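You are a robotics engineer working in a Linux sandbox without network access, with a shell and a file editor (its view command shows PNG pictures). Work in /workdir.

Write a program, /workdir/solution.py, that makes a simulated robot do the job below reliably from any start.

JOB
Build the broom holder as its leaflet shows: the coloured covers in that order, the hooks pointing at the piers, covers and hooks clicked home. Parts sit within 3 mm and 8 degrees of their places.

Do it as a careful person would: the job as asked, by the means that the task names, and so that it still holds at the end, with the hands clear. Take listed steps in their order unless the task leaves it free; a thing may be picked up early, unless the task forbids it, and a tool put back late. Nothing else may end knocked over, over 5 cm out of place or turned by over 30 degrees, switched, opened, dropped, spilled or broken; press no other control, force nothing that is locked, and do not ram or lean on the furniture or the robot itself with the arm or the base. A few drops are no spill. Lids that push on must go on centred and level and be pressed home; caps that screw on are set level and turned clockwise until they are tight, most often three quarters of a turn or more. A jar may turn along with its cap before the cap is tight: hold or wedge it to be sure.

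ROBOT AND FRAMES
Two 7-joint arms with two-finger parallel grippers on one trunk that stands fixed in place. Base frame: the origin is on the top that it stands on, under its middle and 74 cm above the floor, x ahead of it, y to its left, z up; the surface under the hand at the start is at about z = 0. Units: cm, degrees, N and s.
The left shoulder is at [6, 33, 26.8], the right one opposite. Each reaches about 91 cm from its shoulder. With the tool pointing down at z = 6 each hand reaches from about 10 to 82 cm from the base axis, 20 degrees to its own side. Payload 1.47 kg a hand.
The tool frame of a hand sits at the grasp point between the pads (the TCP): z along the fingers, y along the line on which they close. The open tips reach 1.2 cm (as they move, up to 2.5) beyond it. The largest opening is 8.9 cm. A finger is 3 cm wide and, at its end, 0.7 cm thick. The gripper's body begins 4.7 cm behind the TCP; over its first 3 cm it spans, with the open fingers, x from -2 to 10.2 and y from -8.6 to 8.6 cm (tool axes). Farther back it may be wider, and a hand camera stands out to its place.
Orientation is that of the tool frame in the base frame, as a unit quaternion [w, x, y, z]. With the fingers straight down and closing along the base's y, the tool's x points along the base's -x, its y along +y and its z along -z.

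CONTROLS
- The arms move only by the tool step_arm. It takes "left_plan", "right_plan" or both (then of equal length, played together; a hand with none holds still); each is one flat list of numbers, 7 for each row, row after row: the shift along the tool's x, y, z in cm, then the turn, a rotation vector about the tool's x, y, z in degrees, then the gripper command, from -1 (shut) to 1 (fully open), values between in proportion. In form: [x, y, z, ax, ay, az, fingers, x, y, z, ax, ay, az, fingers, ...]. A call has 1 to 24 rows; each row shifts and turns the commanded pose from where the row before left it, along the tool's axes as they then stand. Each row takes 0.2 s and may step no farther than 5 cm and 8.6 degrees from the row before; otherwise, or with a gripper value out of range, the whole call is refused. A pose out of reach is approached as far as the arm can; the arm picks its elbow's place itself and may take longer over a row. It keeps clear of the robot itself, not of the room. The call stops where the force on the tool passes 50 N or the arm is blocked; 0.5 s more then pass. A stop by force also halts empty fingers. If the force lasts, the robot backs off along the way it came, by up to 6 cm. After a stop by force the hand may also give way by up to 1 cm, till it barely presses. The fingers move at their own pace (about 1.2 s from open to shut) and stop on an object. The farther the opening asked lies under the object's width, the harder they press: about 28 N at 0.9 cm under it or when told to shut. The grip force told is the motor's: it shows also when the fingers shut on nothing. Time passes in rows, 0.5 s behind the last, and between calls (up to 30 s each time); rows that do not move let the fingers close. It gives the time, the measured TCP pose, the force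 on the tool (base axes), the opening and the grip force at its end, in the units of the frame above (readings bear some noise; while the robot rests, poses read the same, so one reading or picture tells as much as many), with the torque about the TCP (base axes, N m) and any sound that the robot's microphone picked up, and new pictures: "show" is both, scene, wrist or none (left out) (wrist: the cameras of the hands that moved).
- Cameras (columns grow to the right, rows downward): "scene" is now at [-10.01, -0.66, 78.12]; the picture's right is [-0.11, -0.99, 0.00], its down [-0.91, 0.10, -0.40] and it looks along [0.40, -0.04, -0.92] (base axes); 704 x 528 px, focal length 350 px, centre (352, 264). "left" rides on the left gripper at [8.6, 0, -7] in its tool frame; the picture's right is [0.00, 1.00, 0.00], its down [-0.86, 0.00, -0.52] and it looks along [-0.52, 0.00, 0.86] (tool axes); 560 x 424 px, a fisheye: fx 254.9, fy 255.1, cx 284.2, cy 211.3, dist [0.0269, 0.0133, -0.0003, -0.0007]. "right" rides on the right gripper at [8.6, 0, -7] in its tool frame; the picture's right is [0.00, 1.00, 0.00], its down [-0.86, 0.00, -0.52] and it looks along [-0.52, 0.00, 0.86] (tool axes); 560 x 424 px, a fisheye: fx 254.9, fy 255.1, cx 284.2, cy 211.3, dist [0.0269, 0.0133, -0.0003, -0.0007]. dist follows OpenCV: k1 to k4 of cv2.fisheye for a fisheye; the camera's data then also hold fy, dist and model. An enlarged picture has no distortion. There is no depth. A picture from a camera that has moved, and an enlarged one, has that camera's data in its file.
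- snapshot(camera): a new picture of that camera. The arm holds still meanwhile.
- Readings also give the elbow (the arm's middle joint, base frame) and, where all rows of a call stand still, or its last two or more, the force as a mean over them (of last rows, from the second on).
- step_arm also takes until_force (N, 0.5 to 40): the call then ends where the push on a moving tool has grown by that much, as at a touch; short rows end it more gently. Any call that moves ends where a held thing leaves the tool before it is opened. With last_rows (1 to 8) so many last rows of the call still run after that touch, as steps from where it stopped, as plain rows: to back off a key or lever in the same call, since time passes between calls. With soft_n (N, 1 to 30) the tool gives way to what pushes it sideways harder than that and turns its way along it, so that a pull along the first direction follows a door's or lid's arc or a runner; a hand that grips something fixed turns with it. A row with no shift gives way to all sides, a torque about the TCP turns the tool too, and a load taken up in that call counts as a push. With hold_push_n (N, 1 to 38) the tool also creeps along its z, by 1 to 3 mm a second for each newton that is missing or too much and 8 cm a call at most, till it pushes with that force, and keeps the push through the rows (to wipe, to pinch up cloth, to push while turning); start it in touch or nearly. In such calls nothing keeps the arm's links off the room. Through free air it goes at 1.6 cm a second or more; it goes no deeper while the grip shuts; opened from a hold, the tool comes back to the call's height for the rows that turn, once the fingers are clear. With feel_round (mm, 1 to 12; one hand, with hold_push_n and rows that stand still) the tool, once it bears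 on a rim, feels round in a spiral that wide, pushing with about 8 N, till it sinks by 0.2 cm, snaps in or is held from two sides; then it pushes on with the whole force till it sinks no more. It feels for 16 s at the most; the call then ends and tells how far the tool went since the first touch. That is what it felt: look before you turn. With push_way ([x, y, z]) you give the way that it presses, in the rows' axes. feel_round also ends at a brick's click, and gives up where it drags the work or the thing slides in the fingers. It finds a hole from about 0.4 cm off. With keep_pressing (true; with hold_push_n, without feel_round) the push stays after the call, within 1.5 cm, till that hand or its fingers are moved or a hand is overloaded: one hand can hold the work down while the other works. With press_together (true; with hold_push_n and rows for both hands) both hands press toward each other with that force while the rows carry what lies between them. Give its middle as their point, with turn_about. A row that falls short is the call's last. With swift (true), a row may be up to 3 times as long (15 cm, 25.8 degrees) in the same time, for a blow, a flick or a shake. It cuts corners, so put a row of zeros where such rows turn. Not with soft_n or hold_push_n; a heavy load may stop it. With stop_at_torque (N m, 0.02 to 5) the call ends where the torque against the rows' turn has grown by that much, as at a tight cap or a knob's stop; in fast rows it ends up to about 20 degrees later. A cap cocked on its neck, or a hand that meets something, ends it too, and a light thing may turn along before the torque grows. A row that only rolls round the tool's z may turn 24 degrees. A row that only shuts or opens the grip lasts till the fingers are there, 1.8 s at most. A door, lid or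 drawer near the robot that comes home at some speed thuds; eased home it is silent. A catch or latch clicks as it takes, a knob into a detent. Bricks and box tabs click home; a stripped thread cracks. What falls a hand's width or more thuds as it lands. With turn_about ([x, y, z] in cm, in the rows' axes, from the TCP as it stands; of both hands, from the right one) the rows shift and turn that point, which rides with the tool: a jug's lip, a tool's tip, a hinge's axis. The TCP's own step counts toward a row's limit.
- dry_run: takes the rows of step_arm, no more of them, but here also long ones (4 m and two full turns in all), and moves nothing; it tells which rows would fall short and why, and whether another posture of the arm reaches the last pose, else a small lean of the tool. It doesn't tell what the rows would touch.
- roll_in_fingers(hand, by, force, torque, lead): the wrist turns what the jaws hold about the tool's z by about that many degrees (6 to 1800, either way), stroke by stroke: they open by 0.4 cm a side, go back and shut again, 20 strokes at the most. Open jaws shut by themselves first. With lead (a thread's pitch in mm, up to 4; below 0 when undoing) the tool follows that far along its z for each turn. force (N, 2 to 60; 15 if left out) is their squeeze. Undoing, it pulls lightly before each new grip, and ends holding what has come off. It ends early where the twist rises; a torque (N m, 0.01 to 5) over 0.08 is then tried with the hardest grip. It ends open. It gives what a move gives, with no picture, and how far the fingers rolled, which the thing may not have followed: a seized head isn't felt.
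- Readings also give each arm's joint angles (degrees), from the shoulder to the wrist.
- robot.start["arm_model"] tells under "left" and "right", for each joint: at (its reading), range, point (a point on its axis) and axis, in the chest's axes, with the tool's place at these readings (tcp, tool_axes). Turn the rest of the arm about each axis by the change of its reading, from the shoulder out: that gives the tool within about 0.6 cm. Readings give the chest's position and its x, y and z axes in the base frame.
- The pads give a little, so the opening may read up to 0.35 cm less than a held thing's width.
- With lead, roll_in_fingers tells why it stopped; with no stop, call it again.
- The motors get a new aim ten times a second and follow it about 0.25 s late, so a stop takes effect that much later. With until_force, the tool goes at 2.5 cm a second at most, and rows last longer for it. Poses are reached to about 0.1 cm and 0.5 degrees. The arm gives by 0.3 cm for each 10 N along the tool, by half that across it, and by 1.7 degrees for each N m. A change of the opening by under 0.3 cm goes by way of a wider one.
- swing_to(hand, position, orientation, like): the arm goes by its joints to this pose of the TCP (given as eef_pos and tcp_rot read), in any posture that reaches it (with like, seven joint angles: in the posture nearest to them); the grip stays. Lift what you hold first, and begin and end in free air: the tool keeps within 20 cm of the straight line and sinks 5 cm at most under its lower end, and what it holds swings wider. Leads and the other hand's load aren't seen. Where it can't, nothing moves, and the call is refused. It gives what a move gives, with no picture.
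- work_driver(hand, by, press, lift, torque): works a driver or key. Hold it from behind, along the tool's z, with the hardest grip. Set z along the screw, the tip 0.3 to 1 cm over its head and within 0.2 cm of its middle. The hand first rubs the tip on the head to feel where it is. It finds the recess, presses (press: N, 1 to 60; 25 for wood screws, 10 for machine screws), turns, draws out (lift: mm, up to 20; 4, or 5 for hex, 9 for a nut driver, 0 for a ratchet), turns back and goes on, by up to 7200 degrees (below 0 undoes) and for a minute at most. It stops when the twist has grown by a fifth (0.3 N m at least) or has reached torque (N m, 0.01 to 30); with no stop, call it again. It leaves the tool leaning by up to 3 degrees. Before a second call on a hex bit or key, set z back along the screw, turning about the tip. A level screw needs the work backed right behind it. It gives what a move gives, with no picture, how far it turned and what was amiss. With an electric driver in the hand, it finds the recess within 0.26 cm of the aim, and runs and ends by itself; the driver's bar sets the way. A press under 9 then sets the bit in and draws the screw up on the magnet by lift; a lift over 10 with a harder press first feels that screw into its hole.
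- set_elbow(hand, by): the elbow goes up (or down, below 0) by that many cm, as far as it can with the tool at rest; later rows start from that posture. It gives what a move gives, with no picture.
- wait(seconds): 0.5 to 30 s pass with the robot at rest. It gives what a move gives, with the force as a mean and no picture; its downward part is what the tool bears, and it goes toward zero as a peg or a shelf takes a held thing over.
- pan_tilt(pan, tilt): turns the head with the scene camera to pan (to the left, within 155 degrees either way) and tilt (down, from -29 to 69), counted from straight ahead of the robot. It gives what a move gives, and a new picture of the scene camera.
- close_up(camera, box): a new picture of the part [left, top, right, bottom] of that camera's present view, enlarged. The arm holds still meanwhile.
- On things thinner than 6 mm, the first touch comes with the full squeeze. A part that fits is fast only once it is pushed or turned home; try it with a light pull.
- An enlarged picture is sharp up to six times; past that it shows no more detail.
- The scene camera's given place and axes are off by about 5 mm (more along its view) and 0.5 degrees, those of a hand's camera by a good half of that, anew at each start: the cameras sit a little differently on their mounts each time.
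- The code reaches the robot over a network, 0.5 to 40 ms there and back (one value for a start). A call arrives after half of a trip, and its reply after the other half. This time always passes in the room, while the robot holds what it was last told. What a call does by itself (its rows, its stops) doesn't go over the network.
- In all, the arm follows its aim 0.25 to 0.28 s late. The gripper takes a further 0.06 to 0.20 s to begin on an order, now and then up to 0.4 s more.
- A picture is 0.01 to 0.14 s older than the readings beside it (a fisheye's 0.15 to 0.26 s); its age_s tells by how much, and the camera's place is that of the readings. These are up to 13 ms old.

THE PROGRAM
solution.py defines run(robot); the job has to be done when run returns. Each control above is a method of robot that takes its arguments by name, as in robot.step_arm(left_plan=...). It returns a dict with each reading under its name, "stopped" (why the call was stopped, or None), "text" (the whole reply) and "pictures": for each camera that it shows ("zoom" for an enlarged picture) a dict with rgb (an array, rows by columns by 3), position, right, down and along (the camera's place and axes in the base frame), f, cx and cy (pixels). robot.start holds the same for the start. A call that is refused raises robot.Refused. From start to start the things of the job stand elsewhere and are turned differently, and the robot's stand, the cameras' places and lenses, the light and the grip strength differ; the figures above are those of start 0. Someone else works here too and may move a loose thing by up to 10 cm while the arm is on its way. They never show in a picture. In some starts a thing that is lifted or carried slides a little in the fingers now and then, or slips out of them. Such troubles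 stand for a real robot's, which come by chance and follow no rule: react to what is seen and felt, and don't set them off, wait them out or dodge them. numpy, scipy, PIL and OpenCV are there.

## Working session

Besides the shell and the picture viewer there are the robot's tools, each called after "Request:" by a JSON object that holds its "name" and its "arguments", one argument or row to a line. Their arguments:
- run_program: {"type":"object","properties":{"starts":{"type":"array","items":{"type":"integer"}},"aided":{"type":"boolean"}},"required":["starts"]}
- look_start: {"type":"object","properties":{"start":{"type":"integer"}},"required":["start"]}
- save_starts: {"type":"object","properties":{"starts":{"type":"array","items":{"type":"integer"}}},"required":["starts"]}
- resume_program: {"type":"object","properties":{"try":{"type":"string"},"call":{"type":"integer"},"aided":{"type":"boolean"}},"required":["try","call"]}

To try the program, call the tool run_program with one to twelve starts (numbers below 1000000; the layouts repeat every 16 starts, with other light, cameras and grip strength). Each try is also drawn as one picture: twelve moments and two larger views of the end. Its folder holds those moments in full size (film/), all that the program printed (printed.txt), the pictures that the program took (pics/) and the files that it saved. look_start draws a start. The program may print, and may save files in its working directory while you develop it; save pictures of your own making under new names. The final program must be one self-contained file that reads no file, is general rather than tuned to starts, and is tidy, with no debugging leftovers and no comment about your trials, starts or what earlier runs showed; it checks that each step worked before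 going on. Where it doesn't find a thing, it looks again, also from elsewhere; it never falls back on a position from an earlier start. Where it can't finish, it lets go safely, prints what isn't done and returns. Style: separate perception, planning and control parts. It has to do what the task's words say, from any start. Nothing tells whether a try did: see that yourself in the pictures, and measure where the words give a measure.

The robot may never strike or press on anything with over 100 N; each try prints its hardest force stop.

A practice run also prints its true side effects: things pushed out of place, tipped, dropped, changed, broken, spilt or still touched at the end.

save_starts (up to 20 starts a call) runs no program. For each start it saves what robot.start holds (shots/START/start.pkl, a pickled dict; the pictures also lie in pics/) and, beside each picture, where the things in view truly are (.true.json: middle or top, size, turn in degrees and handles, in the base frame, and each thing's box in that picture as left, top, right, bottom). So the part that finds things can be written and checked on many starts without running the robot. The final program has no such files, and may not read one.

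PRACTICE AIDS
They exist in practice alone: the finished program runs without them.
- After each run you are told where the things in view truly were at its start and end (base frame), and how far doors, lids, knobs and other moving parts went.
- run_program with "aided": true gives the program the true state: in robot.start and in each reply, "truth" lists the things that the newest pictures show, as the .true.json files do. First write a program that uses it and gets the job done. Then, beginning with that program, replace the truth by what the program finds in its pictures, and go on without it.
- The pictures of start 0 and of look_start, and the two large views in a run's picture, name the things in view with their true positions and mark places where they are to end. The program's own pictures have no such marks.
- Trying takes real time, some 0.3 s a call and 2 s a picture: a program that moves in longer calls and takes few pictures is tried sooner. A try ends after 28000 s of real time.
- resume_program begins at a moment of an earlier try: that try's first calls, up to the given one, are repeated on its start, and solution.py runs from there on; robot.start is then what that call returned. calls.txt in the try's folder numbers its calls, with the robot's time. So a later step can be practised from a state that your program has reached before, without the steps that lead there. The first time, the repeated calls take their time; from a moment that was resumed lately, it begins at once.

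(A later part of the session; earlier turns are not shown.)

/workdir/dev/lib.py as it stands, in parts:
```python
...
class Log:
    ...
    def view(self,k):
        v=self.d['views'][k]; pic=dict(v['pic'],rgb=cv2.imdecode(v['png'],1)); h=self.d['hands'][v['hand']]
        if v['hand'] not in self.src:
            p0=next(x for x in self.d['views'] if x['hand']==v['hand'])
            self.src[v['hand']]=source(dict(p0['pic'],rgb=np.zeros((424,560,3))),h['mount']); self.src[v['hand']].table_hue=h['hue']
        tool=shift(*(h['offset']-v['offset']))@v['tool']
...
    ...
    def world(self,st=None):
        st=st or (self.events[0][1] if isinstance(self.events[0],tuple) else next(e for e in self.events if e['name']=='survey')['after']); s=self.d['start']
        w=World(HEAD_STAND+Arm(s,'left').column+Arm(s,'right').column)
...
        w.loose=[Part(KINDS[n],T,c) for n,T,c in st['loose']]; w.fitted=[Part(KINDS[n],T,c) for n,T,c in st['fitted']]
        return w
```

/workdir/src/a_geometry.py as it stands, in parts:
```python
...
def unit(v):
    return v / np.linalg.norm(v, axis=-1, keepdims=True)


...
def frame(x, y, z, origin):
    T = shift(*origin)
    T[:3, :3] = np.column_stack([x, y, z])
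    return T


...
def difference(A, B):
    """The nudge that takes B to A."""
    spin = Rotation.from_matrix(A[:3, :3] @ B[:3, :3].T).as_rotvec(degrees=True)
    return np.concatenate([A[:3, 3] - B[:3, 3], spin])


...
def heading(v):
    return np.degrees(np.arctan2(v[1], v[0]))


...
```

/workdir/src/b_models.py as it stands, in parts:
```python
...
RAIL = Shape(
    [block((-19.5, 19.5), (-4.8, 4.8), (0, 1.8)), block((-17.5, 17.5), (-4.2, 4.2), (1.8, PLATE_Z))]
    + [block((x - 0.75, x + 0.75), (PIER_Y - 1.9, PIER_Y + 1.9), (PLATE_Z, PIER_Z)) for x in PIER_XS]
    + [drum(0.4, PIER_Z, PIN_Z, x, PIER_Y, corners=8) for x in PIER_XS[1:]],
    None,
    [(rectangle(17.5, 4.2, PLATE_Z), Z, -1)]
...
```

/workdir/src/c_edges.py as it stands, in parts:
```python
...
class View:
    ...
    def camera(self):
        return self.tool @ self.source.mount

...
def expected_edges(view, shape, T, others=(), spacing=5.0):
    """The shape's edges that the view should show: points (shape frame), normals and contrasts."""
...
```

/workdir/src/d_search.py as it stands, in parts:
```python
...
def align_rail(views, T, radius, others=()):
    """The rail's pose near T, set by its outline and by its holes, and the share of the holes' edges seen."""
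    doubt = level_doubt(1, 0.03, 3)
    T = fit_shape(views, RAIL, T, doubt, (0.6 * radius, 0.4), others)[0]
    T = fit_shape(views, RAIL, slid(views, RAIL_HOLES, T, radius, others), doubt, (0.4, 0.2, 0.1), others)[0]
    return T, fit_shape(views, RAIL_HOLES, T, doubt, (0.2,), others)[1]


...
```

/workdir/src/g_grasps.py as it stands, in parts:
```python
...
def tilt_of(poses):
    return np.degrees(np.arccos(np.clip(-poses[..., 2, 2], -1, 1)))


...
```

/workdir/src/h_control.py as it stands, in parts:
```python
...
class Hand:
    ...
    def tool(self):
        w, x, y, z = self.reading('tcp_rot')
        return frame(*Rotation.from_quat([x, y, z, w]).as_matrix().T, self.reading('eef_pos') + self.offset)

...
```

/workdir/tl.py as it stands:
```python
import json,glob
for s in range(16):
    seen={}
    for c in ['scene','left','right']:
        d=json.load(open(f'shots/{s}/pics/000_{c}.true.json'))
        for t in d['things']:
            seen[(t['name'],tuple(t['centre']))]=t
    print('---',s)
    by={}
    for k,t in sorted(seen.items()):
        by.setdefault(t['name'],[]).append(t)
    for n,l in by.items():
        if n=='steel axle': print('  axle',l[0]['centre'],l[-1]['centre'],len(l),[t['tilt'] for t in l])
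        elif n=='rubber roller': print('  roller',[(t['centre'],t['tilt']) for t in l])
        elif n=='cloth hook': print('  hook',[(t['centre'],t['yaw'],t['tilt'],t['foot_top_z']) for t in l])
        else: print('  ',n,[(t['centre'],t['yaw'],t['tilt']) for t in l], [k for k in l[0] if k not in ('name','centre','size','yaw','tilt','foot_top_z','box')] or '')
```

```bash
cd /workdir && cat src/i_scout.py src/j_job.py
```

```text
# --------------------------------------------------------------------------
# Control 2: getting about and looking
# --------------------------------------------------------------------------

class Scout:
    """Moves the hands through free air, one at a time, and keeps the knowledge of the table up to date."""

    # Camera place, heading and lean of the left hand's wide views; the right hand's are their mirror image.
    SURVEY = ((22, 47, 32, 140, 13), (38, 52, 33, 60, 13), (42, 32, 33, 0, 13),
              (42, 8, 35, -15, 25), (22, 24, 32, -140, 13), (22, 3, 33, -160, 13))
    ASIDE = ((0, 0, 0), (-2, 4, -3), (1, -4, -4), (-4, 0, 2))

    def __init__(self, robot):
        self.link = Link(robot)
        self.hands = [Hand(self.link, name) for name in ('left', 'right')]
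        self.world = World(HEAD_STAND + [solid for hand in self.hands for solid in hand.arm.column])
        self.busy, self.calibrated, self.surveys = list(self.hands), [], 0

    # ---- getting about

    def rise(self, hand):
        """Lift the hand straight up to its travelling height."""
        lowest = carry(hand.tool, hand.riders())[:, 2].min()
        if lowest < CRUISE - 1.5:
            hand.glide(shift(0, 0, CRUISE - lowest) @ hand.aim)

    def go(self, hand, goal, posture=None):
        """Bring a hand to a pose in free air, with the other hand out of its way; tells whether it got there."""
        for other in [other for other in self.busy if other is not hand]:
            self.park(other)
        self.busy = [hand]
        return self.fly(hand, goal, posture)

    def fly(self, hand, goal, posture=None):
        self.rise(hand)
        if posture is None:
            posture = next((q for _, _, (q,) in in_reach(hand, [[goal]], [0.0], self.world)), None)
        return posture is not None and hand.travel(goal, posture, airspace(self.world))

    def park(self, hand):
        for x, y in ((14, 72), (22, 68), (30, 62)):
            if self.fly(hand, shift(x, hand.side * y, 30) @ facing_down(hand.side * 80)):
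                break
        self.busy = [other for other in self.busy if other is not hand]

    def look(self, hand, point, radius, count, distance=20.0, taken=(), without=None):
        """Enlarged views of a point from several sides."""
        views = []
        for _ in range(count):
            for pose, posture in itertools.islice(look_poses(hand, self.world, point, distance, [*taken, *views], without), 6):
                if self.go(hand, pose, posture):
                    views.append(hand.view(point, radius))
                    break
        return views

    def nearest_first(self, point):
        """The hands, with the one first that is better placed for a point."""
        return sorted(self.hands, key=lambda hand: np.linalg.norm(point - hand.arm.foot) - 25 * (hand in self.busy))

    # ---- finding things

    def wide_views(self, hand):
        """Whole pictures of the hand's side of the table, from other places at each survey."""
        views, aside = [], self.ASIDE[self.surveys % len(self.ASIDE)]
        for x, y, z, camera_heading, lean in self.SURVEY:
            place = np.array([x, hand.side * y, z]) + aside
            if self.go(hand, camera_at(hand, place, facing_down(hand.side * camera_heading, lean))):
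                views.append(hand.view())
        return views

    def calibrate(self, hand, views):
        """Fit the hand's camera to the rail, and shift the hand's readings so that they agree with the world."""
        world = self.world
        close = []
        for x in (0, -8, 8, -8, 8):
            close += self.look(hand, carry(world.rail, (x, 0, PLATE_Z)), 14, 1, 26.0, close[-2:])
        views = views + close
        rail, share = calibrate(views, RAIL, world.rail, [align_rail([view], world.rail, 2.0)[0] for view in views])
        if share < 0.6:
            raise Setback('the rail does not match its pictures')
        change = world.rail[:3, 3] - rail[:3, 3] if hand is self.hands[1] else -Z * rail[2, 3]
        change = change if np.linalg.norm(change) < 0.6 else -Z * rail[2, 3]
        hand.offset, hand.aim, world.rail = hand.offset + change, shift(*change) @ hand.aim, shift(*change) @ rail
        for view in views:
            view.tool = shift(*change) @ view.tool
        self.calibrated.append(hand)

    def survey(self):
        """Look over the whole table with both hands, and find everything anew."""
        world, views = self.world, []
        try:
            for hand in self.hands:
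                wide = self.wide_views(hand)
                if hand not in self.calibrated:
                    learn_table_hue(wide)
                    if not self.calibrated:
                        top = TopView(wide, world.fixtures)
                        world.leaflet, world.rail = seen(find_leaflet(top), 'leaflet'), seen(find_rail(top), 'rail')
                    self.calibrate(hand, wide)
                views += wide
        finally:
            self.surveys += 1
        world.leaflet = fit_shape(views, LEAFLET, world.leaflet, level_doubt(1, 0.05, 2), (0.8, 0.4, 0.2))[0]
        world.order = world.order or seen(read_leaflet(views, world.leaflet), 'order of the covers')
        top = TopView(views, world.tall_things())
        world.rail, share = align_rail(views, world.rail, 1.0, world.on_rail())
        if share < 0.45:
            world.rail = seen(find_rail(top), 'rail')
        world.trays = seen(find_trays(top), 'trays')
        world.take_stock(top)
        self.complete_stock(top)

    def complete_stock(self, top):
        """Look closely at the spots where the parts may be that are still lacking."""
        world = self.world
        for material, (_, sorts) in MATERIALS.items():
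            if any(world.lacking(*sort) for sort in sorts):
                for spot in find_spots(top, material, world.open_table(top), 12):
                    if any(world.lacking(*sort) for sort in sorts) and not world.explains(spot, 1.8):
                        self.inspect(spot, material)

    def inspect(self, point, material):
        """Look at a spot from all sides, and note the lacking parts of this material that lie there."""
        world, views = self.world, []
        for hand in self.nearest_first(point):
            if len(views) < 3:
                views += self.look(hand, point, 5.5, 4 - len(views), taken=views)
        tint, sorts = MATERIALS[material]
        for kind, colour in sorts:
            if len(views) > 1 and world.lacking(kind, colour):
                for T in find_parts(views, kind, tint, point, world.near(point, 10), world.lacking(kind, colour)):
                    world.add(Part(kind, T, colour))

    def look_again(self, part, point):
        """Forget where a part was, and look for it round a point."""
        world = self.world
        world.loose = [other for other in world.loose if other is not part]
        self.inspect(point, next(name for name, (_, sorts) in MATERIALS.items() if (part.kind, part.colour) in sorts))

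    def begin(self):
        """Draw both hands up and back, away from the leaflet."""
        for hand in self.hands:
            x, y, z = hand.tool[:3, 3]
            hand.glide(shift(min(38 - x, 0), 0, max(29 - z, 0)) @ hand.aim, 4.0)


def seen(finding, name):
    if finding is None:
        raise Setback(f'the {name} could not be made out')
    return finding


# --------------------------------------------------------------------------
# Control 3: picking, fitting and checking, in the order of the leaflet
# --------------------------------------------------------------------------

class Job(Scout):
    """Builds the holder."""

    HOVER = 0.35  # how far above the first contact a guarded descent begins

    def __init__(self, robot):
        super().__init__(robot)
        self.failed = []  # the tool poses at which a pick went wrong

    # ---- picking

    def approach(self, part, target):
        """Bring a hand to where it can see a part and take it with a grip that suits the target."""
        source = lying_site(self.world, part)
        plans = plan_picks(self.nearest_first(part.middle), part.kind, source, target)
        fresh = (plan for plan in plans if not any((np.array(gap(plan[2][1], T)) < (0.6, 12)).all() for T in self.failed))
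        for hand, grip, path, postures in itertools.islice(fresh, 8):
            if self.go(hand, path[0], postures[0]) and hand.can_glide(path[1:]):
                hand.set_opening(source.opening(path[1], grip.width))
                return hand, grip, path
        return None

    def confirm(self, hand, part):
        """See that a part still lies where it was found; gives the small move by which it is off."""
        view, others = hand.view(part.middle, 4.5), self.world.near(part.middle, 12, part)
        guess = slid([view], part.kind.shape, part.pose, 0.5, others)
        T, share = fit_shape([view], part.kind.shape, guess, level_doubt(0.3, 0.01, 3), (0.25, 0.12, 0.06), others)
        if share < 0.45:
            self.look_again(part, part.middle)
            raise Setback(f'the {part.name} was not where it had been')
        move, part.pose = T @ inverse(part.pose), T
        return move

    def pick(self, part, hand, grip, path):
        """Take the part from where the hand hovers, and lift it clear."""
        back, at, lifted = self.confirm(hand, part) @ path
        if gap(back, hand.aim)[0] > 0.1:
            hand.swing(back)
        hand.glide(at, 0.5, until_force=6.0)
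        reached = gap(hand.tool, at)[0] < 0.45
        wide = hand.opening
        if reached:
            hand.set_opening(0)
        if not reached or abs(hand.width - grip.width) > 0.35:
            self.failed.append(at)
            hand.set_opening(wide)
            hand.glide(back, 1.0)
            self.look_again(part, part.middle)
            raise Setback(f'the {part.name} was not gripped')
        held = inverse(grip.pose)
        off = difference(inverse(hand.tool) @ at @ held, held) * [1, 0, 1, 0, 1, 0]
        self.world.loose.remove(part)
        hand.load = Part(part.kind, nudge(held, off), part.colour)
        hand.glide(lifted, 0.5, until_force=25.0)

    # ---- carrying

    def check_load(self, hand):
        """Raise a setback if the hand no longer holds its part."""
        if hand.width < 0.3:
            part, hand.load = hand.load, None
            raise Setback(f'the {part.name} slipped out of the fingers')

    def sight_load(self, hand, touched_at=None):
        """Measure how the part sits in the fingers; touched_at is the height of its origin, if that is known."""
        self.check_load(hand)
        guess = hand.tool @ hand.load.pose
        if touched_at is not None:
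            guess[2, 3] = touched_at
        view = hand.view(carry(guess, hand.load.kind.shape.middle), 4.0)
        self.check_load(hand)
        T, share = find_load(view, hand.load, guess, touched_at is not None)
        if share > 0.4:
            hand.load.pose = inverse(view.tool) @ T

    def bring(self, hand, site, suits=lambda pose: True):
        """Carry the load to above the best of a site's poses, one that suits if there is any; gives that pose."""
        self.check_load(hand)
        held = hand.load.pose
        some, others = itertools.tee(itertools.islice(site.ways(hand, inverse(held), hand.width), 16))
        ways = itertools.chain((way for way in some if suits(way[1][1] @ held)), others)
        for _, (back, at, lifted), postures in itertools.islice(ways, 6):
            if self.go(hand, lifted, postures[2]) and hand.can_glide([at, back]):
                return at @ held
            self.check_load(hand)
        raise Setback(f'there is no way to bring the {hand.load.name} to its place')

    def let_go(self, hand, site):
        """Open the fingers and draw them back along themselves."""
        opening = site.opening(hand.tool, hand.width)
        hand.load = None
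        hand.set_opening(opening)
        tips = carry(hand.aim, finger_points(hand.width))[:, 2].min()
        hand.glide(hand.aim @ shift(0, 0, -max((CRUISE - tips) / -hand.aim[2, 2], 4.0)), 1.0)

    def put_down(self, hand, site):
        """Set the load down at a resting site."""
        part = hand.load
        pose = self.bring(hand, site, lambda T: leads_on(self.world, self.hands, Part(part.kind, T, part.colour)))
        self.sight_load(hand)
        goal = pose @ inverse(part.pose)
        hand.swing(shift(0, 0, 1.0) @ goal)
        hand.glide(shift(0, 0, -0.8) @ goal, 0.15, until_force=2.5)
        self.check_load(hand)
        self.let_go(hand, site)
        self.look_again(part, carry(pose, part.kind.shape.middle))

    # ---- fitting

    def sight_rail(self, hand):
        """Measure where the rail is now; gives the move by which it was off."""
        world, view = self.world, hand.view()
        view.screens += placed(hand.load.solids, view.tool) if hand.load else []
        rail, share = align_rail([view], world.rail, 0.8, world.on_rail())
        if share < 0.45:
            raise Setback('the rail was not where it had been')
        rail[2, 3] = 0
        move, world.rail = rail @ inverse(world.rail), rail
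        return move

    def push(self, hand, goal, clicks):
        """Lower the hand in ever firmer touches till it is at the goal, or a part snaps; gives its height above it."""
        before = self.link.clicks()
        for force in (4.0, 7.0, 10.0):
            hand.glide(shift(0, 0, -0.5) @ goal, 0.2, until_force=force)
            above = hand.tool[2, 3] - goal[2, 3]
            if self.link.clicks() > before:
                return 0.0
            if above < 0.15 and not clicks:
                break
        return above

    def insert(self, hand):
        """Fit the load to one of its seats."""
        world, part, kind = self.world, hand.load, hand.load.kind
        pose = self.bring(hand, seat_site(world, part))
        pose = self.sight_rail(hand) @ pose
        self.sight_load(hand)
        for attempt in range(4):
            goal = pose @ inverse(part.pose)
            if not hand.swing(shift(0, 0, kind.entry + self.HOVER) @ goal):
                raise Setback(f'the {part.name} did not get to its seat')
            above = self.push(hand, goal, kind.clicks)
            self.check_load(hand)
            if above < 0.5 * min(kind.entry, 1.0):
                break
            self.sight_load(hand, pose[2, 3] + kind.entry)
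            hand.glide(shift(0, 0, 1.0) @ hand.aim)
            pose = self.sight_rail(hand) @ pose
        else:
            raise Setback(f'the {part.name} did not go in')
        self.let_go(hand, seat_site(world, part))
        part.pose = min(world.seats_for(kind, part.colour), key=lambda seat: misfit(kind, world.rail @ seat, pose)[0])
        world.fitted.append(part)
        self.check_fit(hand, part)

    def sits_home(self, views, part):
        """Whether a fitted part is seen in its seat."""
        seat = self.world.rail @ part.pose
        others = self.world.near(seat[:3, 3], 14, part)
        T, share = fit_shape(views, part.kind.shape, seat, [0.1, 0.1, 0.3, 2, 2, 3], (0.3, 0.15, 0.08), others)
        return share > 0.45 and alike(part.kind, T, seat, 0.28, 6)

    def check_fit(self, hand, part):
        """See a part in its seat; press it if it stands high, and take it as loose if it is not there."""
        point = carry(self.world.rail, part.middle)
        if self.sits_home([hand.view(point, 4.5)], part):
            return
        self.sight_rail(hand)
        if self.sits_home(self.look(hand, point, 4.5, 2, without=part), part):
            return
        self.world.fitted.remove(part)
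        self.look_again(part, point)
        raise Setback(f'the {part.name} is not in its seat')

    def press(self, part):
        """Press a fitted part down with the shut finger tips."""
        for hand in self.nearest_first(carry(self.world.rail, part.middle)):
            for _, (above, at), postures in itertools.islice(pressing_ways(self.world, hand, part), 3):
                if self.go(hand, above, postures[0]):
                    above, at = self.sight_rail(hand) @ np.array([above, at])
                    hand.set_opening(0)
                    hand.swing(shift(0, 0, 0.6) @ at)
                    self.push(hand, shift(0, 0, -0.5) @ at, True)
                    hand.glide(above)
                    hand.set_opening(hand.FULL_WIDTH)
                    return

    def unclicked(self):
        return sum(part.kind.clicks for part in self.world.fitted) - self.link.clicks()

    def click_home(self):
        """Press the covers and hooks, the newest first, till each has been heard to snap."""
        for part in self.world.fitted[::-1]:
            if part.kind.clicks and self.unclicked() > 0:
                self.press(part)

    # ---- the order of the work

    def fit_one(self, kind):
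        """Fit the handiest part of a kind; if none can go straight to its seat, lay one down afresh."""
        world = self.world
        parts = sorted((part for part in world.loose if part.kind is kind),
                       key=lambda part: (abs(part.pose[2, 2]) < 0.9, -part.middle[1]))
        if not parts:
            return self.survey()
        for part in parts:
            plan = self.approach(part, seat_site(world, part))
            if plan:
                self.pick(part, *plan)
                self.insert(plan[0])
                return self.click_home()
        for rests, part in itertools.product((kind.rests[:1], kind.rests[1:]), parts):
            site = resting_site(world, self.hands, part, rests) if rests else None
            plan = site and self.approach(part, site)
            if plan:
                self.pick(part, *plan)
                return self.put_down(plan[0], site)
        self.failed.clear()
        world.loose = [part for part in world.loose if part.kind is not kind]
        raise Setback(f'no {kind.name} can be gripped')

    def recover(self):
        """Free the hands after a setback."""
        for hand in self.hands:
            if hand.load:
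                part = Part(hand.load.kind, hand.tool @ hand.load.pose)
                self.put_down(hand, resting_site(self.world, [hand], part, part.kind.rests))

    def build(self):
        self.begin()
        for kind in STEPS:
            for _ in range(3 * len(kind.seats) + 6):
                if not self.world.seats_for(kind):
                    break
                try:
                    self.recover()
                    self.fit_one(kind)
                except Setback as setback:
                    print(f'Trying again: {setback}.')
            if self.world.seats_for(kind):
                return

    def finish(self):
        """Let go of everything, clear the hands away and tell what is not done."""
        for hand in self.hands:
            if hand.load:
                hand.glide(shift(0, 0, -hand.aim[2, 3]) @ hand.aim, 0.5, until_force=3.0)
                hand.load = None
                hand.set_opening(hand.width + 1.5)
        for hand in list(self.busy):
            self.park(hand)
        for kind in STEPS:
            if self.world.seats_for(kind):
                print(f'Not done: {len(self.world.seats_for(kind))} of the {kind.name}s are not fitted.')
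        if self.unclicked() > 0:
            print(f'Not done: {self.unclicked()} of the covers and hooks did not click.')


def run(robot):
    job = Job(robot)
    job.build()
    job.finish()
```

```bash
cd /workdir && cat dev/debug.py dev/lib.py dev/v2.py mk.sh; ls dev runs
```

```text
# ---- development wrappers (not part of the final program)
import pickle,time,traceback
np.set_printoptions(precision=2,suppress=True,linewidth=200)
LOG=dict(views=[],events=[]); T0=time.time(); TAG=['']; TRACE=open('trace.txt','w'); DEPTH=[0]; FITS=[]
def say(*a): print(f'[{time.time()-T0:4.0f} c{Link.n} v{len(LOG["views"])}]'+' '*DEPTH[0],*[round(float(x),2) if isinstance(x,float) else x for x in a],file=TRACE,flush=True)
Link.n=0
_call=Link.call
def call(self,control,**kw):
    try: r=_call(self,control,**kw)
    except self.robot.Refused as e:
        say('REFUSED',control,kw.get('hand'),np.round(kw.get('position',0),1),str(e)[:200]); raise
    Link.n+=1; self.last=r
    for l in r['text'].splitlines():
        if l.lower().startswith('heard'): say('   ',l)
    if r.get('stopped'):
        h=kw.get('hand') or ('left' if 'left_plan' in kw else 'right')
        soft='as much as was asked' in r['stopped']
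        say('    touch' if soft else '    STOPPED '+r['stopped'][:150],control,kw.get('until_force'),np.array(r[h+'_eef_pos']),'F',r[h+'_contact_force'])
    return r
Link.call=call
_view=Hand.view
def view(self,point=None,radius=None):
    v=_view(self,point,radius); pic=self.link.last['pictures']; pic=pic.get('zoom') or pic[self.name]
    v.index=len(LOG['views']); v.hand=self.name
    LOG['views'].append(dict(pic={k:x for k,x in pic.items() if k!='rgb'},png=cv2.imencode('.png',pic['rgb'])[1],hand=self.name,tool=v.tool,offset=self.offset.copy(),width=self.width,point=point,tag=TAG[0],call=Link.n,truth=self.link.last.get('truth')))
    return v
Hand.view=view
_can=Hand.can_glide
def can(self,goals):
    ok=_can(self,goals); Link.n+=1
    if not ok: say('  cannot glide',self.name,goals[0][:3,3])
    return ok
Hand.can_glide=can
_travel=Hand.travel
def travel(self,goal,*a):
    ok=_travel(self,goal,*a)
    if not ok: say('  no travel',self.name,goal[:3,3])
    return ok
Hand.travel=travel
def state(w):
    return dict(rail=w.rail,leaflet=w.leaflet,trays=list(w.trays or []),cloths=[c.corners for c in w.cloths],loose=[(p.kind.name,p.pose,p.colour) for p in w.loose],fitted=[(p.kind.name,p.pose,p.colour) for p in w.fitted])
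def dump(job):
    LOG['hands']={h.name:dict(mount=h.camera.mount,hue=h.camera.table_hue,offset=h.offset) for h in job.hands}
    LOG['start']={k:v for k,v in job.link.robot.start.items() if k!='pictures'}
    pickle.dump(LOG,open('log.pkl','wb'))
_fit=fit_shape
NAMES={AXLE:'axle',ROLLER:'roller',COVER:'cover',HOOK:'hook',RAIL:'rail',RAIL_HOLES:'holes'}
def fit_shape(views,shape,T,*a,**k):
    r=_fit(views,shape,T,*a,**k); FITS.append((NAMES.get(shape),[v.index for v in views],T,r[0],float(r[1]))); return r
def show(x):
    if isinstance(x,Hand): return x.name
    if isinstance(x,Part): return f'{x.name}@{x.middle.round(1)}'
    if isinstance(x,Kind): return x.name
    if isinstance(x,Grip): return f'grip(w{x.width} c{x.cost:.2f})'
    if isinstance(x,np.ndarray):
        if x.shape==(4,4): return f'T{x[:3,3].round(2)}'
        if x.shape==(3,4,4): return f'at{x[1][:3,3].round(2)} tilt{tilt_of(x[1]):.0f}'
        return str(x.round(2))
    if isinstance(x,(tuple,list)): return ' '.join(show(y) for y in x)
    if isinstance(x,(float,np.floating)): return f'{x:.2f}'
    return str(x) if isinstance(x,(str,bool,np.bool_,int)) else ''
def traced(cls,name,enter=False,after=None):
    f=getattr(cls,name)
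    def g(self,*a,**k):
        old=TAG[0]; n=len(LOG['events']); TAG[0]=f'{name}{n}'; ev=dict(name=name,tag=TAG[0],before=state(self.world),call=Link.n,load=[(h.load.kind.name,h.load.pose) for h in self.hands if h.load]); LOG['events'].append(ev); m=len(FITS); args=show(a)
        if enter: say(f'{name}#{n}',args); DEPTH[0]+=1
        try:
            r=f(self,*a,**k)
        except Setback as e:
            say(f'{name}#{n} SETBACK',e,[round(x[4],2) for x in FITS[m:][-3:]]); raise
        finally:
            TAG[0]=old; DEPTH[0]-=enter; ev['fits']=FITS[m:][-60:]; ev['after']=state(self.world)
        if after or not enter: say(f'{name}#{n}','->' if enter else args+' ->',after(self,a,r,FITS[m:],ev) if after else show(r))
        return r
    setattr(cls,name,g)
def lastfit(self,a,r,F,ev): return f'{show(r) if not isinstance(r,np.ndarray) else ""} d{difference(F[-1][3],F[-1][2]).round(2)} share {F[-1][4]:.2f}'
def moved(self,a,r,F,ev): return f'd{difference(r@F[-1][3],F[-1][3])[[0,1,5]].round(2)} share {F[-1][4]:.2f}'
def loaded(self,a,r,F,ev):
    h=a[0]; return f'd{difference(h.tool@h.load.pose,h.tool@ev["load"][0][1]).round(2)} share {max(f[4] for f in F):.2f} n{len(F)} w{h.width} tilt{tilt_of(h.tool):.0f}'
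def stock(self,a,r,F,ev):
    w=self.world; return f'rail {w.rail[:3,3].round(2)} {heading(w.rail[:3,0]):.1f} {w.order} '+str({k.name:sum(p.kind is k for p in w.loose) for k in STEPS})
def found(self,a,r,F,ev):
    n=len(ev['before']['loose']); return show(self.world.loose[n:])+str([round(float(p.pose[2,2]),2) for p in self.world.loose[n:]])+f' best {max([f[4] for f in F],default=0):.2f}'
traced(Scout,'survey',True,stock); traced(Scout,'inspect',False,found)
for n in ('approach','bring','push'): traced(Job,n)
for n in ('pick','insert','put_down','press','fit_one'): traced(Job,n,True)
traced(Job,'confirm',False,moved); traced(Job,'sight_rail',False,moved); traced(Job,'sight_load',False,loaded); traced(Job,'sits_home',False,lastfit)
_init=Job.__init__
def init(self,robot): _init(self,robot); Job.last=self
Job.__init__=init
_run=run
def run(robot):
    try: _run(robot)
    except Exception: say(traceback.format_exc()); raise
    finally:
        job=Job.last; say('END clicks',job.link.clicks(),'fitted',len(job.world.fitted),'t',job.link.readings['t']); dump(job)
import glob,pickle,sys,time,os
for f in sorted(glob.glob('/workdir/src/*.py')): exec(compile(open(f).read(),f,'exec'))
def q2T(q,p):
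    T=shift(*p); T[:3,:3]=Rotation.from_quat([q[1],q[2],q[3],q[0]]).as_matrix(); return T
def draw(view,items,crop=None,size=400,gain=1.0,others=()):
    """items: list of (shape,T); crop: (point, half width cm)"""
    im=np.clip(255*(view.image/255)**(1/gain),0,255).astype(np.uint8)[:,:,::-1].copy()
    if crop is not None:
        c=view.project(np.array(crop[0],float)); w=crop[1]*view.scale(np.array(crop[0],float))
    else: c=view.size/2; w=view.size[0]/2
    s=size/2/w
    M=np.array([[s,0,size/2-s*c[0]],[0,s,size/2-s*c[1]]])
    im=cv2.warpAffine(im,M,(size,size),flags=cv2.INTER_CUBIC)
    for shape,T in items:
        P,n,c_=expected_edges(view,shape,T,others,spacing=max(1.5,4/s))
        for u in view.project(carry(T,P))@M[:,:2].T+M[:,2]:
            x,y=int(round(u[0])),int(round(u[1]))
            if 0<=x<size and 0<=y<size: im[y,x]=(0,255,0); im[y,max(x-1,0)]=(0,255,0)
    return im
def sheet(ims,cols,path='pics/a.png'):
    ims=list(ims)
    while len(ims)%cols: ims.append(np.zeros_like(ims[0]))
    cv2.imwrite(path,np.vstack([np.hstack(ims[i:i+cols]) for i in range(0,len(ims),cols)]))
np.set_printoptions(precision=3,suppress=True,linewidth=200)
def source(pic,mount):
    c=HandCamera(pic,np.eye(4)); c.mount=mount; return c
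def survey(run):
    d=pickle.load(open(sorted(glob.glob(f'/workdir/runs/*{run}/survey.pkl'))[-1],'rb')); m={}
    vs=[]
    for v in d['views']:
        w=View(v['pic'],v['tool'],m.setdefault(v['hand'],source(v['pic'],v['mount'])),placed(finger_solids(v['width'])+PALM[:1],v['tool'])); w.hand=v['hand']; vs.append(w)
    return vs,d
def truth(layout):
    import json
    seen={}
    for c in ['scene','left','right']:
        for t in json.load(open(f'/workdir/shots/{layout%16}/pics/000_{c}.true.json'))['things']: seen[(t['name'],tuple(t['centre']))]=t
    return list(seen.values())
KINDS={k.name:k for k in (AXLES,ROLLERS,COVERS,HOOKS)}
class Log:
    def __init__(self,run):
        self.dir=sorted(glob.glob(f'/workdir/runs/*{run}/log.pkl'))[-1]; self.d=d=pickle.load(open(self.dir,'rb')); self.events=d['events']; self.src={}
    def view(self,k):
        v=self.d['views'][k]; pic=dict(v['pic'],rgb=cv2.imdecode(v['png'],1)); h=self.d['hands'][v['hand']]
        if v['hand'] not in self.src:
            p0=next(x for x in self.d['views'] if x['hand']==v['hand'])
            self.src[v['hand']]=source(dict(p0['pic'],rgb=np.zeros((424,560,3))),h['mount']); self.src[v['hand']].table_hue=h['hue']
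        tool=shift(*(h['offset']-v['offset']))@v['tool']
        w=View(pic,tool,self.src[v['hand']],placed(finger_solids(v['width'])+PALM[:1],tool)); w.index=k; w.hand=v['hand']; w.point=v['point']; w.tag=v['tag']; w.width=v['width']; return w
    def tagged(self,tag): return [self.view(k) for k,v in enumerate(self.d['views']) if v['tag']==tag]
    def tags(self): return list(dict.fromkeys(v['tag'] for v in self.d['views']))
    def world(self,st=None):
        st=st or (self.events[0][1] if isinstance(self.events[0],tuple) else next(e for e in self.events if e['name']=='survey')['after']); s=self.d['start']
        w=World(HEAD_STAND+Arm(s,'left').column+Arm(s,'right').column)
        w.rail,w.leaflet,w.trays,w.order=st['rail'],st['leaflet'],st['trays'],list(COLOURS); w.cloths=[Solid(c) for c in st['cloths']]
        w.loose=[Part(KINDS[n],T,c) for n,T,c in st['loose']]; w.fitted=[Part(KINDS[n],T,c) for n,T,c in st['fitted']]
        return w
exec(open('/workdir/dev/lib.py').read())
import io,contextlib
L=Log(sys.argv[1]); ims=[]
_fit=fit_shape; F=[]
def fit_shape(*a,**k):
    r=_fit(*a,**k); F.append(r); return r
for n in sys.argv[2:]:
    ev=L.events[int(n)]; w=L.world(ev['before']); vs=L.tagged(ev['tag']); p=vs[0].point; t0=time.time(); F.clear()
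    Ts=find_parts(vs,HOOKS,'dark',p,w.near(p,10),1)
    T,s=max(F,key=lambda f:f[1],default=(np.eye(4),0))
    V=Volume(vs,'dark',p,w.near(p,10)); core,body=core_and_body(HOOK)
    print(n,p.round(1),'%.1fs'%(time.time()-t0),'found',len(Ts),'share %.2f'%s,'fill %.2f'%V.fill(T[None,:3,:3],carry(T,core)[None,None],body)[0,0],carry(T,HOOK.middle).round(1),T[2,:3].round(2))
    for v in (vs*4)[:4]:
        ims.append(draw(v,[(HOOK,T)],(p,3.8),200,1.5)); t=Tints(v); im=v.image; v.image=np.dstack([t.of('dark')*255]*3); ims.append(draw(v,[],(p,3.8),200,1)); v.image=im
sheet(ims,8)
#!/bin/sh
cd /workdir; cat src/*.py dev/debug.py "$@" > solution.py; python3 -m py_compile solution.py && python3 -m pyflakes solution.py 2>/dev/null | head; rm -rf __pycache__
dev:
base0.py
collect.py
debug.py
exp1.py
exp2.py
kin0.py
lib.py
p1.py
p2.py
p3.py
p4.py
p5.py
survey_run.py
t1.py
t10.py
t11.py
t12.py
t13.py
t2.py
t3.py
t4.py
t5.py
t6.py
t7.py
t8.py
t9.py
v1.py
v2.py
v3.py
v4.py
v5.py

runs:
002_start0
003_start0
004_start0
005_start0
006_start0
007_start0
007_start3
008_start104
008_start97
008_start99
009_start115
009_start96
010_start108
```

```bash
cd /workdir && ls runs/010_start108 | head -20 && head -70 runs/010_start108/trace.txt | cut -c1-220 && python3 tl.py | head -80 | cut -c1-260
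```

```text
calls.txt
film
film.png
log.pkl
pics
printed.txt
solution.py
trace.txt
[   1 c2 v0] fit_one#0 axle
[   1 c2 v0]  survey#1 
[ 234 c86 v26]   inspect#2 [ 25.75 -32.75   2.21] black -> [] best 0.48
[ 276 c103 v30]   inspect#3 [ 16.75 -32.25   2.2 ] black -> hook@[ 16.7 -32.2   2.3][1.0] best 0.62
[ 311 c116 v34]   inspect#4 [ 36.   -37.75   1.95] black -> [] best 0.53
[ 341 c128 v38]   inspect#5 [ 32.75 -23.5    2.34] black -> [] best 0.40
[ 371 c143 v42]   inspect#6 [ 14.75 -23.     2.15] black -> hook@[ 14.6 -23.2   2.3][1.0] best 0.53
[ 397 c156 v46]   inspect#7 [ 36.75 -41.5    1.56] black -> [] best 0.42
[ 421 c168 v50]   inspect#8 [ 34.   -41.5    1.51] black -> hook@[ 36.8 -37.8   1.6][0.33] best 0.63
[ 443 c180 v54]   inspect#9 [ 41.75 -41.5    1.56] black -> [] best 0.00
[ 465 c192 v58]   inspect#10 [ 31.25 -41.5    1.53] black -> [] best 0.00
[ 488 c205 v62]   inspect#11 [ 28.25 -41.5    1.5 ] black -> [] best 0.00
[ 511 c218 v66]   inspect#12 [ 44.5  -41.5    1.43] black -> [] best 0.00
[ 511 c218 v66]  survey#1 -> rail [26.34  1.22 -0.01] 73.3 ['red', 'yellow', 'green', 'blue'] {'axle': 4, 'roller': 4, 'cover': 4, 'hook': 3}
[ 511 c218 v66] fit_one#13 axle
[ 521 c222 v66]  approach#14 axle@[26.2 40.8  2.8]  -> left grip(w0.8 c0.53) at[26.47 40.87  5.08] tilt15
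[ 521 c222 v66]  pick#15 axle@[26.2 40.8  2.8] left grip(w0.8 c0.53) at[26.47 40.87  5.08] tilt15
[ 524 c224 v67]   confirm#16 left axle@[26.2 40.8  2.8] -> d[ 0.02  0.01 -0.2 ] share 0.89
[ 534 c227 v67]  insert#17 left
[ 538 c229 v67]   bring#18 left  -> T[28.73 14.08  1.99]
[ 542 c231 v68]   sight_rail#19 left -> d[-0.02 -0.08 -0.22] share 0.79
[ 544 c232 v69]   sight_load#20 left -> d[-0.02 -0.05 -0.03 -0.63  0.7   0.  ] share 0.70 n1 w0.8 tilt15
[ 547 c234 v69]       touch step_arm 4.0 [28.97 14.2   7.95] F [-0.6, -0.3, 0.2]
[ 549 c235 v69]       touch step_arm 7.0 [28.84 14.17  7.81] F [0.0, -0.2, 0.5]
[ 552 c236 v69]       touch step_arm 10.0 [28.87 14.16  6.8 ] F [-1.0, 0.0, 1.7]
[ 552 c236 v69]   push#21 left T[28.85 14.17  6.62] False -> -0.06
[ 558 c240 v70]   sits_home#22  axle@[13.   1.4  4.4] -> True d[ 0.01 -0.02 -0.03  0.16  0.05  0.2 ] share 0.82
[ 558 c240 v70] fit_one#23 axle
[ 563 c243 v70]  approach#24 axle@[26.5 36.4  2.8]  -> left grip(w0.8 c0.53) at[26.79 36.51  5.08] tilt15
[ 563 c243 v70]  pick#25 axle@[26.5 36.4  2.8] left grip(w0.8 c0.53) at[26.79 36.51  5.08] tilt15
[ 566 c245 v71]   confirm#26 left axle@[26.5 36.4  2.8] -> d[ 0.06 -0.05 -0.23] share 0.87
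[ 577 c248 v71]  insert#27 left
[ 580 c250 v71]   bring#28 left  -> T[26.43  6.33  2.  ]
[ 583 c252 v72]   sight_rail#29 left -> d[0.04 0.04 0.05] share 0.76
[ 585 c253 v73]   sight_load#30 left -> d[-0.01 -0.04 -0.03 -0.38  0.61 -0.  ] share 0.63 n21 w0.8 tilt15
[ 591 c255 v73]       touch step_arm 4.0 [26.63  6.58  6.92] F [0.5, -0.8, 0.8]
[ 591 c255 v73]   push#31 left T[26.59  6.59  6.68] False -> -0.01
[ 598 c259 v74]   sits_home#32  axle@[5.  1.4 4.4] -> True d[ 0.02 -0.03 -0.    0.36  0.08  0.21] share 0.77
[ 598 c259 v74] fit_one#33 axle
[ 603 c262 v74]  approach#34 axle@[26.8 32.   2.8]  -> left grip(w0.8 c0.53) at[27.08 32.02  5.08] tilt15
[ 603 c262 v74]  pick#35 axle@[26.8 32.   2.8] left grip(w0.8 c0.53) at[27.08 32.02  5.08] tilt15
[ 606 c264 v75]   confirm#36 left axle@[26.8 32.   2.8] -> d[ 0.   -0.08  0.04] share 0.91
[ 616 c267 v75]  insert#37 left
[ 619 c269 v75]   bring#38 left  -> T[24.15 -1.29  2.  ]
[ 623 c271 v76]   sight_rail#39 left -> d[0.02 0.   0.  ] share 0.81
[ 625 c272 v77]   sight_load#40 left -> d[-0.02 -0.04 -0.06 -0.59  0.55 -0.  ] share 0.56 n21 w0.8 tilt15
[ 629 c274 v77]       touch step_arm 4.0 [24.28 -1.12  7.94] F [-0.1, 0.6, 0.7]
[ 633 c275 v77]       touch step_arm 7.0 [24.27 -1.11  6.87] F [0.1, 0.1, 0.6]
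[ 633 c275 v77]   push#41 left T[24.3  -1.08  6.67] False -> -0.05
[ 639 c279 v78]   sits_home#42  axle@[-3.   1.4  4.4] -> True d[-0.   -0.01 -0.01  0.21  0.03 -0.06] share 0.73
[ 639 c279 v78] fit_one#43 axle
[ 643 c282 v78]  approach#44 axle@[27.1 27.6  2.8]  -> left grip(w0.8 c0.53) at[27.37 27.65  5.08] tilt15
[ 643 c282 v78]  pick#45 axle@[27.1 27.6  2.8] left grip(w0.8 c0.53) at[27.37 27.65  5.08] tilt15
[ 645 c284 v79]   confirm#46 left axle@[27.1 27.6  2.8] -> d[-0.02 -0.12  0.02] share 0.89
[ 656 c288 v79]  insert#47 left
[ 662 c290 v79]   bring#48 left  -> T[21.85 -8.95  2.  ]
[ 666 c292 v80]   sight_rail#49 left -> d[ 0.   -0.06 -0.07] share 0.83
[ 668 c293 v81]   sight_load#50 left -> d[-0.02 -0.04 -0.07 -0.58  0.58  0.  ] share 0.66 n21 w0.8 tilt15
[ 671 c295 v81]       touch step_arm 4.0 [21.93 -8.82  7.87] F [0.3, -0.6, 0.1]
[ 674 c296 v81]       touch step_arm 7.0 [21.96 -8.83  6.89] F [0.1, 0.0, 1.0]
[ 674 c296 v81]   push#51 left T[21.96 -8.81  6.69] False -> -0.05
[ 680 c300 v82]   sits_home#52  axle@[-11.    1.4   4.4] -> True d[-0.   -0.01 -0.01  0.19 -0.11 -0.08] share 0.71
[ 680 c300 v82] fit_one#53 roller
[ 687 c303 v82]  approach#54 roller@[45.3 41.   1.8]  -> left grip(w3.3 c0.57) at[45.34 41.02  3.12] tilt0
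[ 687 c303 v82]  pick#55 roller@[45.3 41.   1.8] left grip(w3.3 c0.57) at[45.34 41.02  3.12] tilt0
[ 690 c305 v83]   confirm#56 left roller@[45.3 41.   1.8] -> d[ 0.03 -0.06  0.07] share 0.66
[ 701 c308 v83]  insert#57 left
[ 706 c310 v83]   bring#58 left  -> T[28.81 13.96  3.2 ]
[ 709 c312 v84]   sight_rail#59 left -> d[-0.02  0.03  0.17] share 0.77
[ 711 c313 v85]   sight_load#60 left -> d[ 0.01 -0.01 -0.07 -0.48  0.42 -0.  ] share 0.78 n1 w3.3 tilt0
--- 0
   blue cover [([27.4, -29.3, 1.0], -90.0, 0)] 
  hook [([14.6, -28.6, 2.7], 1.0, 0, [0.4, 4.9]), ([15.6, -37.0, 2.1], 0.0, 84, [1.0, 3.1]), ([15.7, -44.7, 2.7], 75.0, 0, [0.4, 4.9])]
   green cover [([35.5, -42.0, 1.0], 140.0, 0)] 
   holder rail [([27.2, -5.2, 3.5], -91.0, 0)] 
   red cover [([44.7, -40.3, 0.6], -168.0, 0)] 
  roller [([4.3, 13.4, 1.4], 0), ([37.4, -11.3, 1.4], 0), ([38.1, 6.4, 1.4], 0), ([45.0, 25.4, 1.4], 0)]
  axle [18.3, 21.9, 2.9] [18.3, 35.1, 2.9] 4 [0, 0, 0, 0]
   yellow cover [([37.3, -32.3, 1.0], -90.0, 0)] 
--- 1
   blue cover [([41.9, -30.5, 1.0], -94.0, 0)] 
  hook [([16.2, -27.4, 2.3], 17.0, 0, [0.0, 4.5]), ([29.3, -18.4, 2.3], -87.0, 0, [0.0, 4.5]), ([29.4, -33.7, 2.8], -94.0, 0, [0.5, 5.0])]
   green cover [([41.2, -38.9, 1.0], -94.0, 0)] 
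   holder rail [([37.5, 1.7, 3.5], -89.0, 0)] 
   red cover [([49.3, -39.5, 1.0], -98.0, 0)] 
  roller [([17.3, 15.3, 1.4], 0), ([21.0, 36.4, 1.4], 0), ([48.7, 3.9, 1.4], 0), ([50.9, 27.2, 1.8], 0)]
  axle [29.9, 28.2, 2.9] [30.3, 41.4, 2.9] 4 [0, 0, 0, 0]
   yellow cover [([48.9, -31.0, 1.0], -94.0, 0)] 
--- 2
   blue cover [([40.3, -47.3, 1.0], -90.0, 0)] 
  hook [([17.8, -52.8, 2.3], -10.0, 0, [0.0, 4.5]), ([23.2, -39.1, 2.3], -59.0, 0, [0.0, 4.5]), ([29.3, -59.4, 2.7], -126.0, 0, [0.4, 4.9])]
   green cover [([40.3, -55.7, 1.0], -90.0, 0)] 
   holder rail [([36.8, -18.7, 3.5], -88.0, 0)] 
   red cover [([46.3, -57.7, 1.0], -62.0, 0)] 
  roller [([11.3, 9.3, 1.4], 0), ([14.6, 22.2, 1.4], 0), ([47.5, -4.6, 1.4], 0), ([49.8, -12.1, 1.4], 0)]
  axle [28.3, 6.9, 2.9] [28.3, 20.1, 2.9] 4 [0, 0, 0, 0]
   yellow cover [([47.3, -47.3, 1.0], -90.0, 0)] 
--- 3
   blue cover [([40.4, -27.3, 1.0], -91.0, 0)] 
  hook [([16.3, -28.1, 2.3], -63.0, 0, [0.0, 4.5]), ([25.7, -37.8, 1.2], 98.0, 94, [0.2, 2.1]), ([28.6, -19.6, 2.3], -143.0, 0, [0.0, 4.5])]
   green cover [([40.3, -35.7, 1.0], -90.0, 0)] 
   holder rail [([27.7, 6.1, 3.5], 143.0, 0)] 
   red cover [([46.3, -44.6, 0.6], 125.0, 0)] 
  roller [([27.1, 45.6, 1.4], 0), ([36.9, 41.4, 1.8], 0), ([40.1, 48.2, 1.4], 0), ([41.8, 34.9, 1.8], 0)]
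  axle [28.3, 26.9, 2.9] [28.3, 40.1, 2.9] 4 [0, 0, 0, 0]
   yellow cover [([47.0, -24.5, 1.0], 170.0, 0)] 
--- 4
   blue cover [([28.1, -26.7, 1.0], 33.0, 0)] 
  hook [([10.6, -22.9, 2.3], -153.0, 0, [0.0, 4.5]), ([16.3, -23.7, 1.5], -123.0, 74, [0.1, 2.9]), ([19.5, -40.1, 2.7], -79.0, 0, [0.4, 4.9])]
   green cover [([30.3, -35.7, 1.0], -90.0, 0)] 
   holder rail [([27.0, -0.1, 3.5], -89.0, 0)] 
   red cover [([37.3, -35.7, 1.0], -90.0, 0)] 
  roller [([17.5, 18.6, 1.4], 0), ([36.9, 1.4, 1.4], 0), ([36.9, 51.0, 1.4], 0), ([39.2, 28.4, 1.8], 0)]
  axle [18.3, 26.9, 2.9] [18.3, 40.1, 2.9] 4 [0, 0, 0, 0]
   yellow cover [([37.3, -27.3, 1.0], -90.0, 0)] 
--- 5
   blue cover [([38.4, -40.3, 1.0], -108.0, 0)] 
  hook [([17.6, -46.0, 0.8], -145.0, 94, [-0.2, 1.7]), ([25.9, -50.4, 2.7], 93.0, 0, [0.4, 4.9]), ([26.1, -29.2, 2.3], 153.0, 0, [0.0, 4.5])]
   green cover [([39.9, -46.9, 1.0], -91.0, 0)] 
   holder rail [([37.8, -9.0, 3.5], -90.0, 0)] 
   red cover [([45.8, -49.7, 1.0], 78.0, 0)] 
  roller [([21.1, 28.9, 1.4], 0), ([24.3, 8.0, 1.4], 0), ([41.7, 31.0, 1.8], 0), ([46.8, 3.8, 1.4], 0)]
  axle [27.2, 16.5, 2.9] [27.3, 29.7, 2.9] 4 [0, 0, 0, 0]
   yellow cover [([53.7, -37.2, 0.6], -89.0, 0)] 
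--- 6
   blue cover [([39.7, -34.3, 1.0], 84.0, 0)] 
  hook [([24.2, -36.8, 1.4], 104.0, 69, [-0.6, 3.3]), ([25.4, -45.7, 2.7], 104.0, 0, [0.4, 4.9]), ([28.1, -41.5, 2.8], -89.0, 0, [0.5, 5.0])]
   green cover [([40.4, -45.4, 1.0], -89.0, 0)] 
   holder rail [([34.8, -9.1, 3.5], 126.0, 0)] 
   red cover [([56.7, -48.1, 0.6], -71.0, 0)] 
  roller [([14.6, 23.2, 1.4], 0), ([16.7, 13.7, 1.4], 0), ([36.2, 29.8, 1.8], 0), ([43.0, 31.5, 1.8], 0)]
  axle [28.3, 16.9, 2.9] [28.3, 30.1, 2.9] 4 [0, 0, 0, 0]
   yellow cover [([58.5, -35.6, 0.6], -143.0, 0)] 
--- 7
   blue cover [([40.3, -41.2, 1.0], 83.0, 0)] 
  hook [([11.0, -42.7, 0.8], -103.0, 94, [-0.2, 1.7]), ([16.8, -43.4, 2.3], 78.0, 0, [0.0, 4.5]), ([28.4, -29.3, 1.0], -149.0, 98, [-0.4, 2.5])]
   green cover [([41.1, -49.2, 1.0], -91.0, 0)] 
   holder rail [([37.8, -9.0, 3.5], -90.0, 0)] 
   red cover [([49.0, -49.0, 1.0], 114.0, 0)] 
  roller [([14.7, 16.4, 1.4], 0), ([22.1, -14.3, 1.4], 0), ([48.3, 7.2, 1.4], 0), ([48.7, 25.1, 1.8], 0)]
  axle [27.7, 31.1, 2.9] [29.0, 17.9, 2.9] 4 [0, 0, 0, 0]
   yellow cover [([48.3, -41.0, 1.0], -91.0, 0)] 
--- 8
   blue cover [([40.3, -27.3, 1.0], -90.0, 0)] 
  hook [([21.7, -26.6, 2.3], -157.0, 0, [0.0, 4.5]), ([27.7, -46.5, 1.0], 3.0, 98, [-0.4, 2.5]), ([28.2, -31.5, 2.8], -90.0, 0, [0.5, 5.0])]
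   green cover [([42.6, -37.5, 1.0], -9.0, 0)] 
   holder rail [([38.4, 0.3, 3.5], -91.0, 0)] 
   red cover [([54.4, -34.0, 0.6], -179.0, 0)] 
  roller [([19.7, 17.0, 1.4], 0), ([39.1, 29.4, 1.8], 0), ([49.9, 17.6, 1.4], 0), ([50.4, 7.2, 1.4], 0)]
  axle [27.3, 27.9, 2.9] [27.6, 41.1, 2.9] 4 [0, 0, 0, 0]Exception ignored on flushing sys.stdout:
BrokenPipeError: [Errno 32] Broken pipe
```

```bash
cd /workdir && cat > dev/c1.py <<'EOF'
exec(open('/workdir/dev/lib.py').read())
L=Log(sys.argv[1]); w=L.world()
print({h:(d['offset'],) for h,d in L.d['hands'].items()})
for h,d in L.d['hands'].items():
    print(h, d['mount'][:3,3], difference(d['mount'], frame([0,1,0],unit(np.array([-0.8554,0,-0.518])),unit(np.array([-0.518,0,0.8554])),[8.6,0,-7])))
vs=[L.view(k) for k in range(26)]
for v in vs:
    T,s=align_rail([v],w.rail,1.0)
    d=difference(T,w.rail)
    n=len(expected_edges(v,RAIL,w.rail)[0])
    print(v.index,v.hand,v.point is None,v.camera[:3,3].round(0),'head %.0f tilt %.0f'%(heading(v.tool[:3,0]),tilt_of(v.tool)),n,d[[0,1,5]].round(2),round(s,2))
EOF
timeout 300 python3 dev/c1.py start108
```

```text
{'left': (array([ 0.   ,  0.   , -0.249]),), 'right': (array([ 0.025,  0.067, -0.002]),)}
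left [ 8.462  0.217 -7.161] [-0.138  0.217 -0.161 -0.204  0.181 -0.392]
right [ 8.556  0.277 -6.749] [-0.044  0.277  0.251 -0.239  0.08  -0.324]
0 left True [22. 47. 32.] head 140 tilt 13 28 [-0.15  0.12  0.04] 0.11
1 left True [38. 52. 33.] head 60 tilt 13 38 [-0.05  0.17 -0.25] 0.58
2 left True [42. 32. 33.] head 0 tilt 13 113 [ 0.01  0.01 -0.09] 0.85
3 left True [42.  8. 35.] head -15 tilt 25 146 [ 0.02 -0.02 -0.04] 0.74
4 left True [22. 24. 32.] head -140 tilt 13 120 [-0.    0.11  0.14] 0.7
5 left True [22.  3. 33.] head -160 tilt 13 194 [ 0.01  0.07 -0.02] 0.71
6 left False [16. -1. 27.] head -165 tilt 0 202 [ 0.03  0.01 -0.11] 0.85
7 left False [ 24. -23.  23.] head -90 tilt 15 218 [-0.01 -0.07 -0.21] 0.83
8 left False [43.  1. 23.] head -30 tilt 15 156 [-0.02 -0.05 -0.06] 0.91
9 left False [20.  9. 23.] head 105 tilt 15 156 [-0.   -0.05 -0.1 ] 0.91
10 left False [33. 25. 23.] head 75 tilt 15 221 [-0.02 -0.1  -0.15] 0.87
11 right True [ 22. -47.  32.] head -140 tilt 13 51 [-0.03  0.06  0.15] 0.88
12 right True [ 38. -52.  33.] head -60 tilt 13 56 [ 0.07 -0.04  0.24] 0.65
13 right True [ 42. -32.  33.] head 0 tilt 13 121 [-0.   -0.01 -0.08] 0.86
14 right True [42. -8. 35.] head 15 tilt 25 153 [ 0.08 -0.01 -0.08] 0.86
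15 right True [ 22. -24.  32.] head 140 tilt 13 128 [-0.02 -0.14 -0.03] 0.83
16 right True [22. -3. 33.] head 160 tilt 13 192 [-0.02 -0.03  0.04] 0.82
17 right False [16.  1. 27.] head 180 tilt 0 202 [ 0.   -0.06  0.11] 0.96
18 right False [ 39. -10.  24.] head 165 tilt 60 156 [ 0.02 -0.05  0.12] 0.97
19 right False [25. 25. 23.] head 105 tilt 15 218 [ 0.01 -0.07  0.11] 0.97
20 right False [ 8. -2. 23.] head 165 tilt 15 155 [-0.02 -0.07  0.04] 0.96
21 right False [39. -1. 24.] head 134 tilt 60 149 [-0.02 -0.02  0.  ] 0.98
22 right False [ 32. -22.  18.] head 60 tilt 15 0 [0. 0. 0.] 0.0
23 right False [ 37. -39.  18.] head -30 tilt 15 0 [0. 0. 0.] 0.0
24 right False [ 26. -45.  18.] head -90 tilt 15 0 [0. 0. 0.] 0.0
25 right False [ 17. -24.  18.] head 135 tilt 15 0 [0. 0. 0.] 0.0
```

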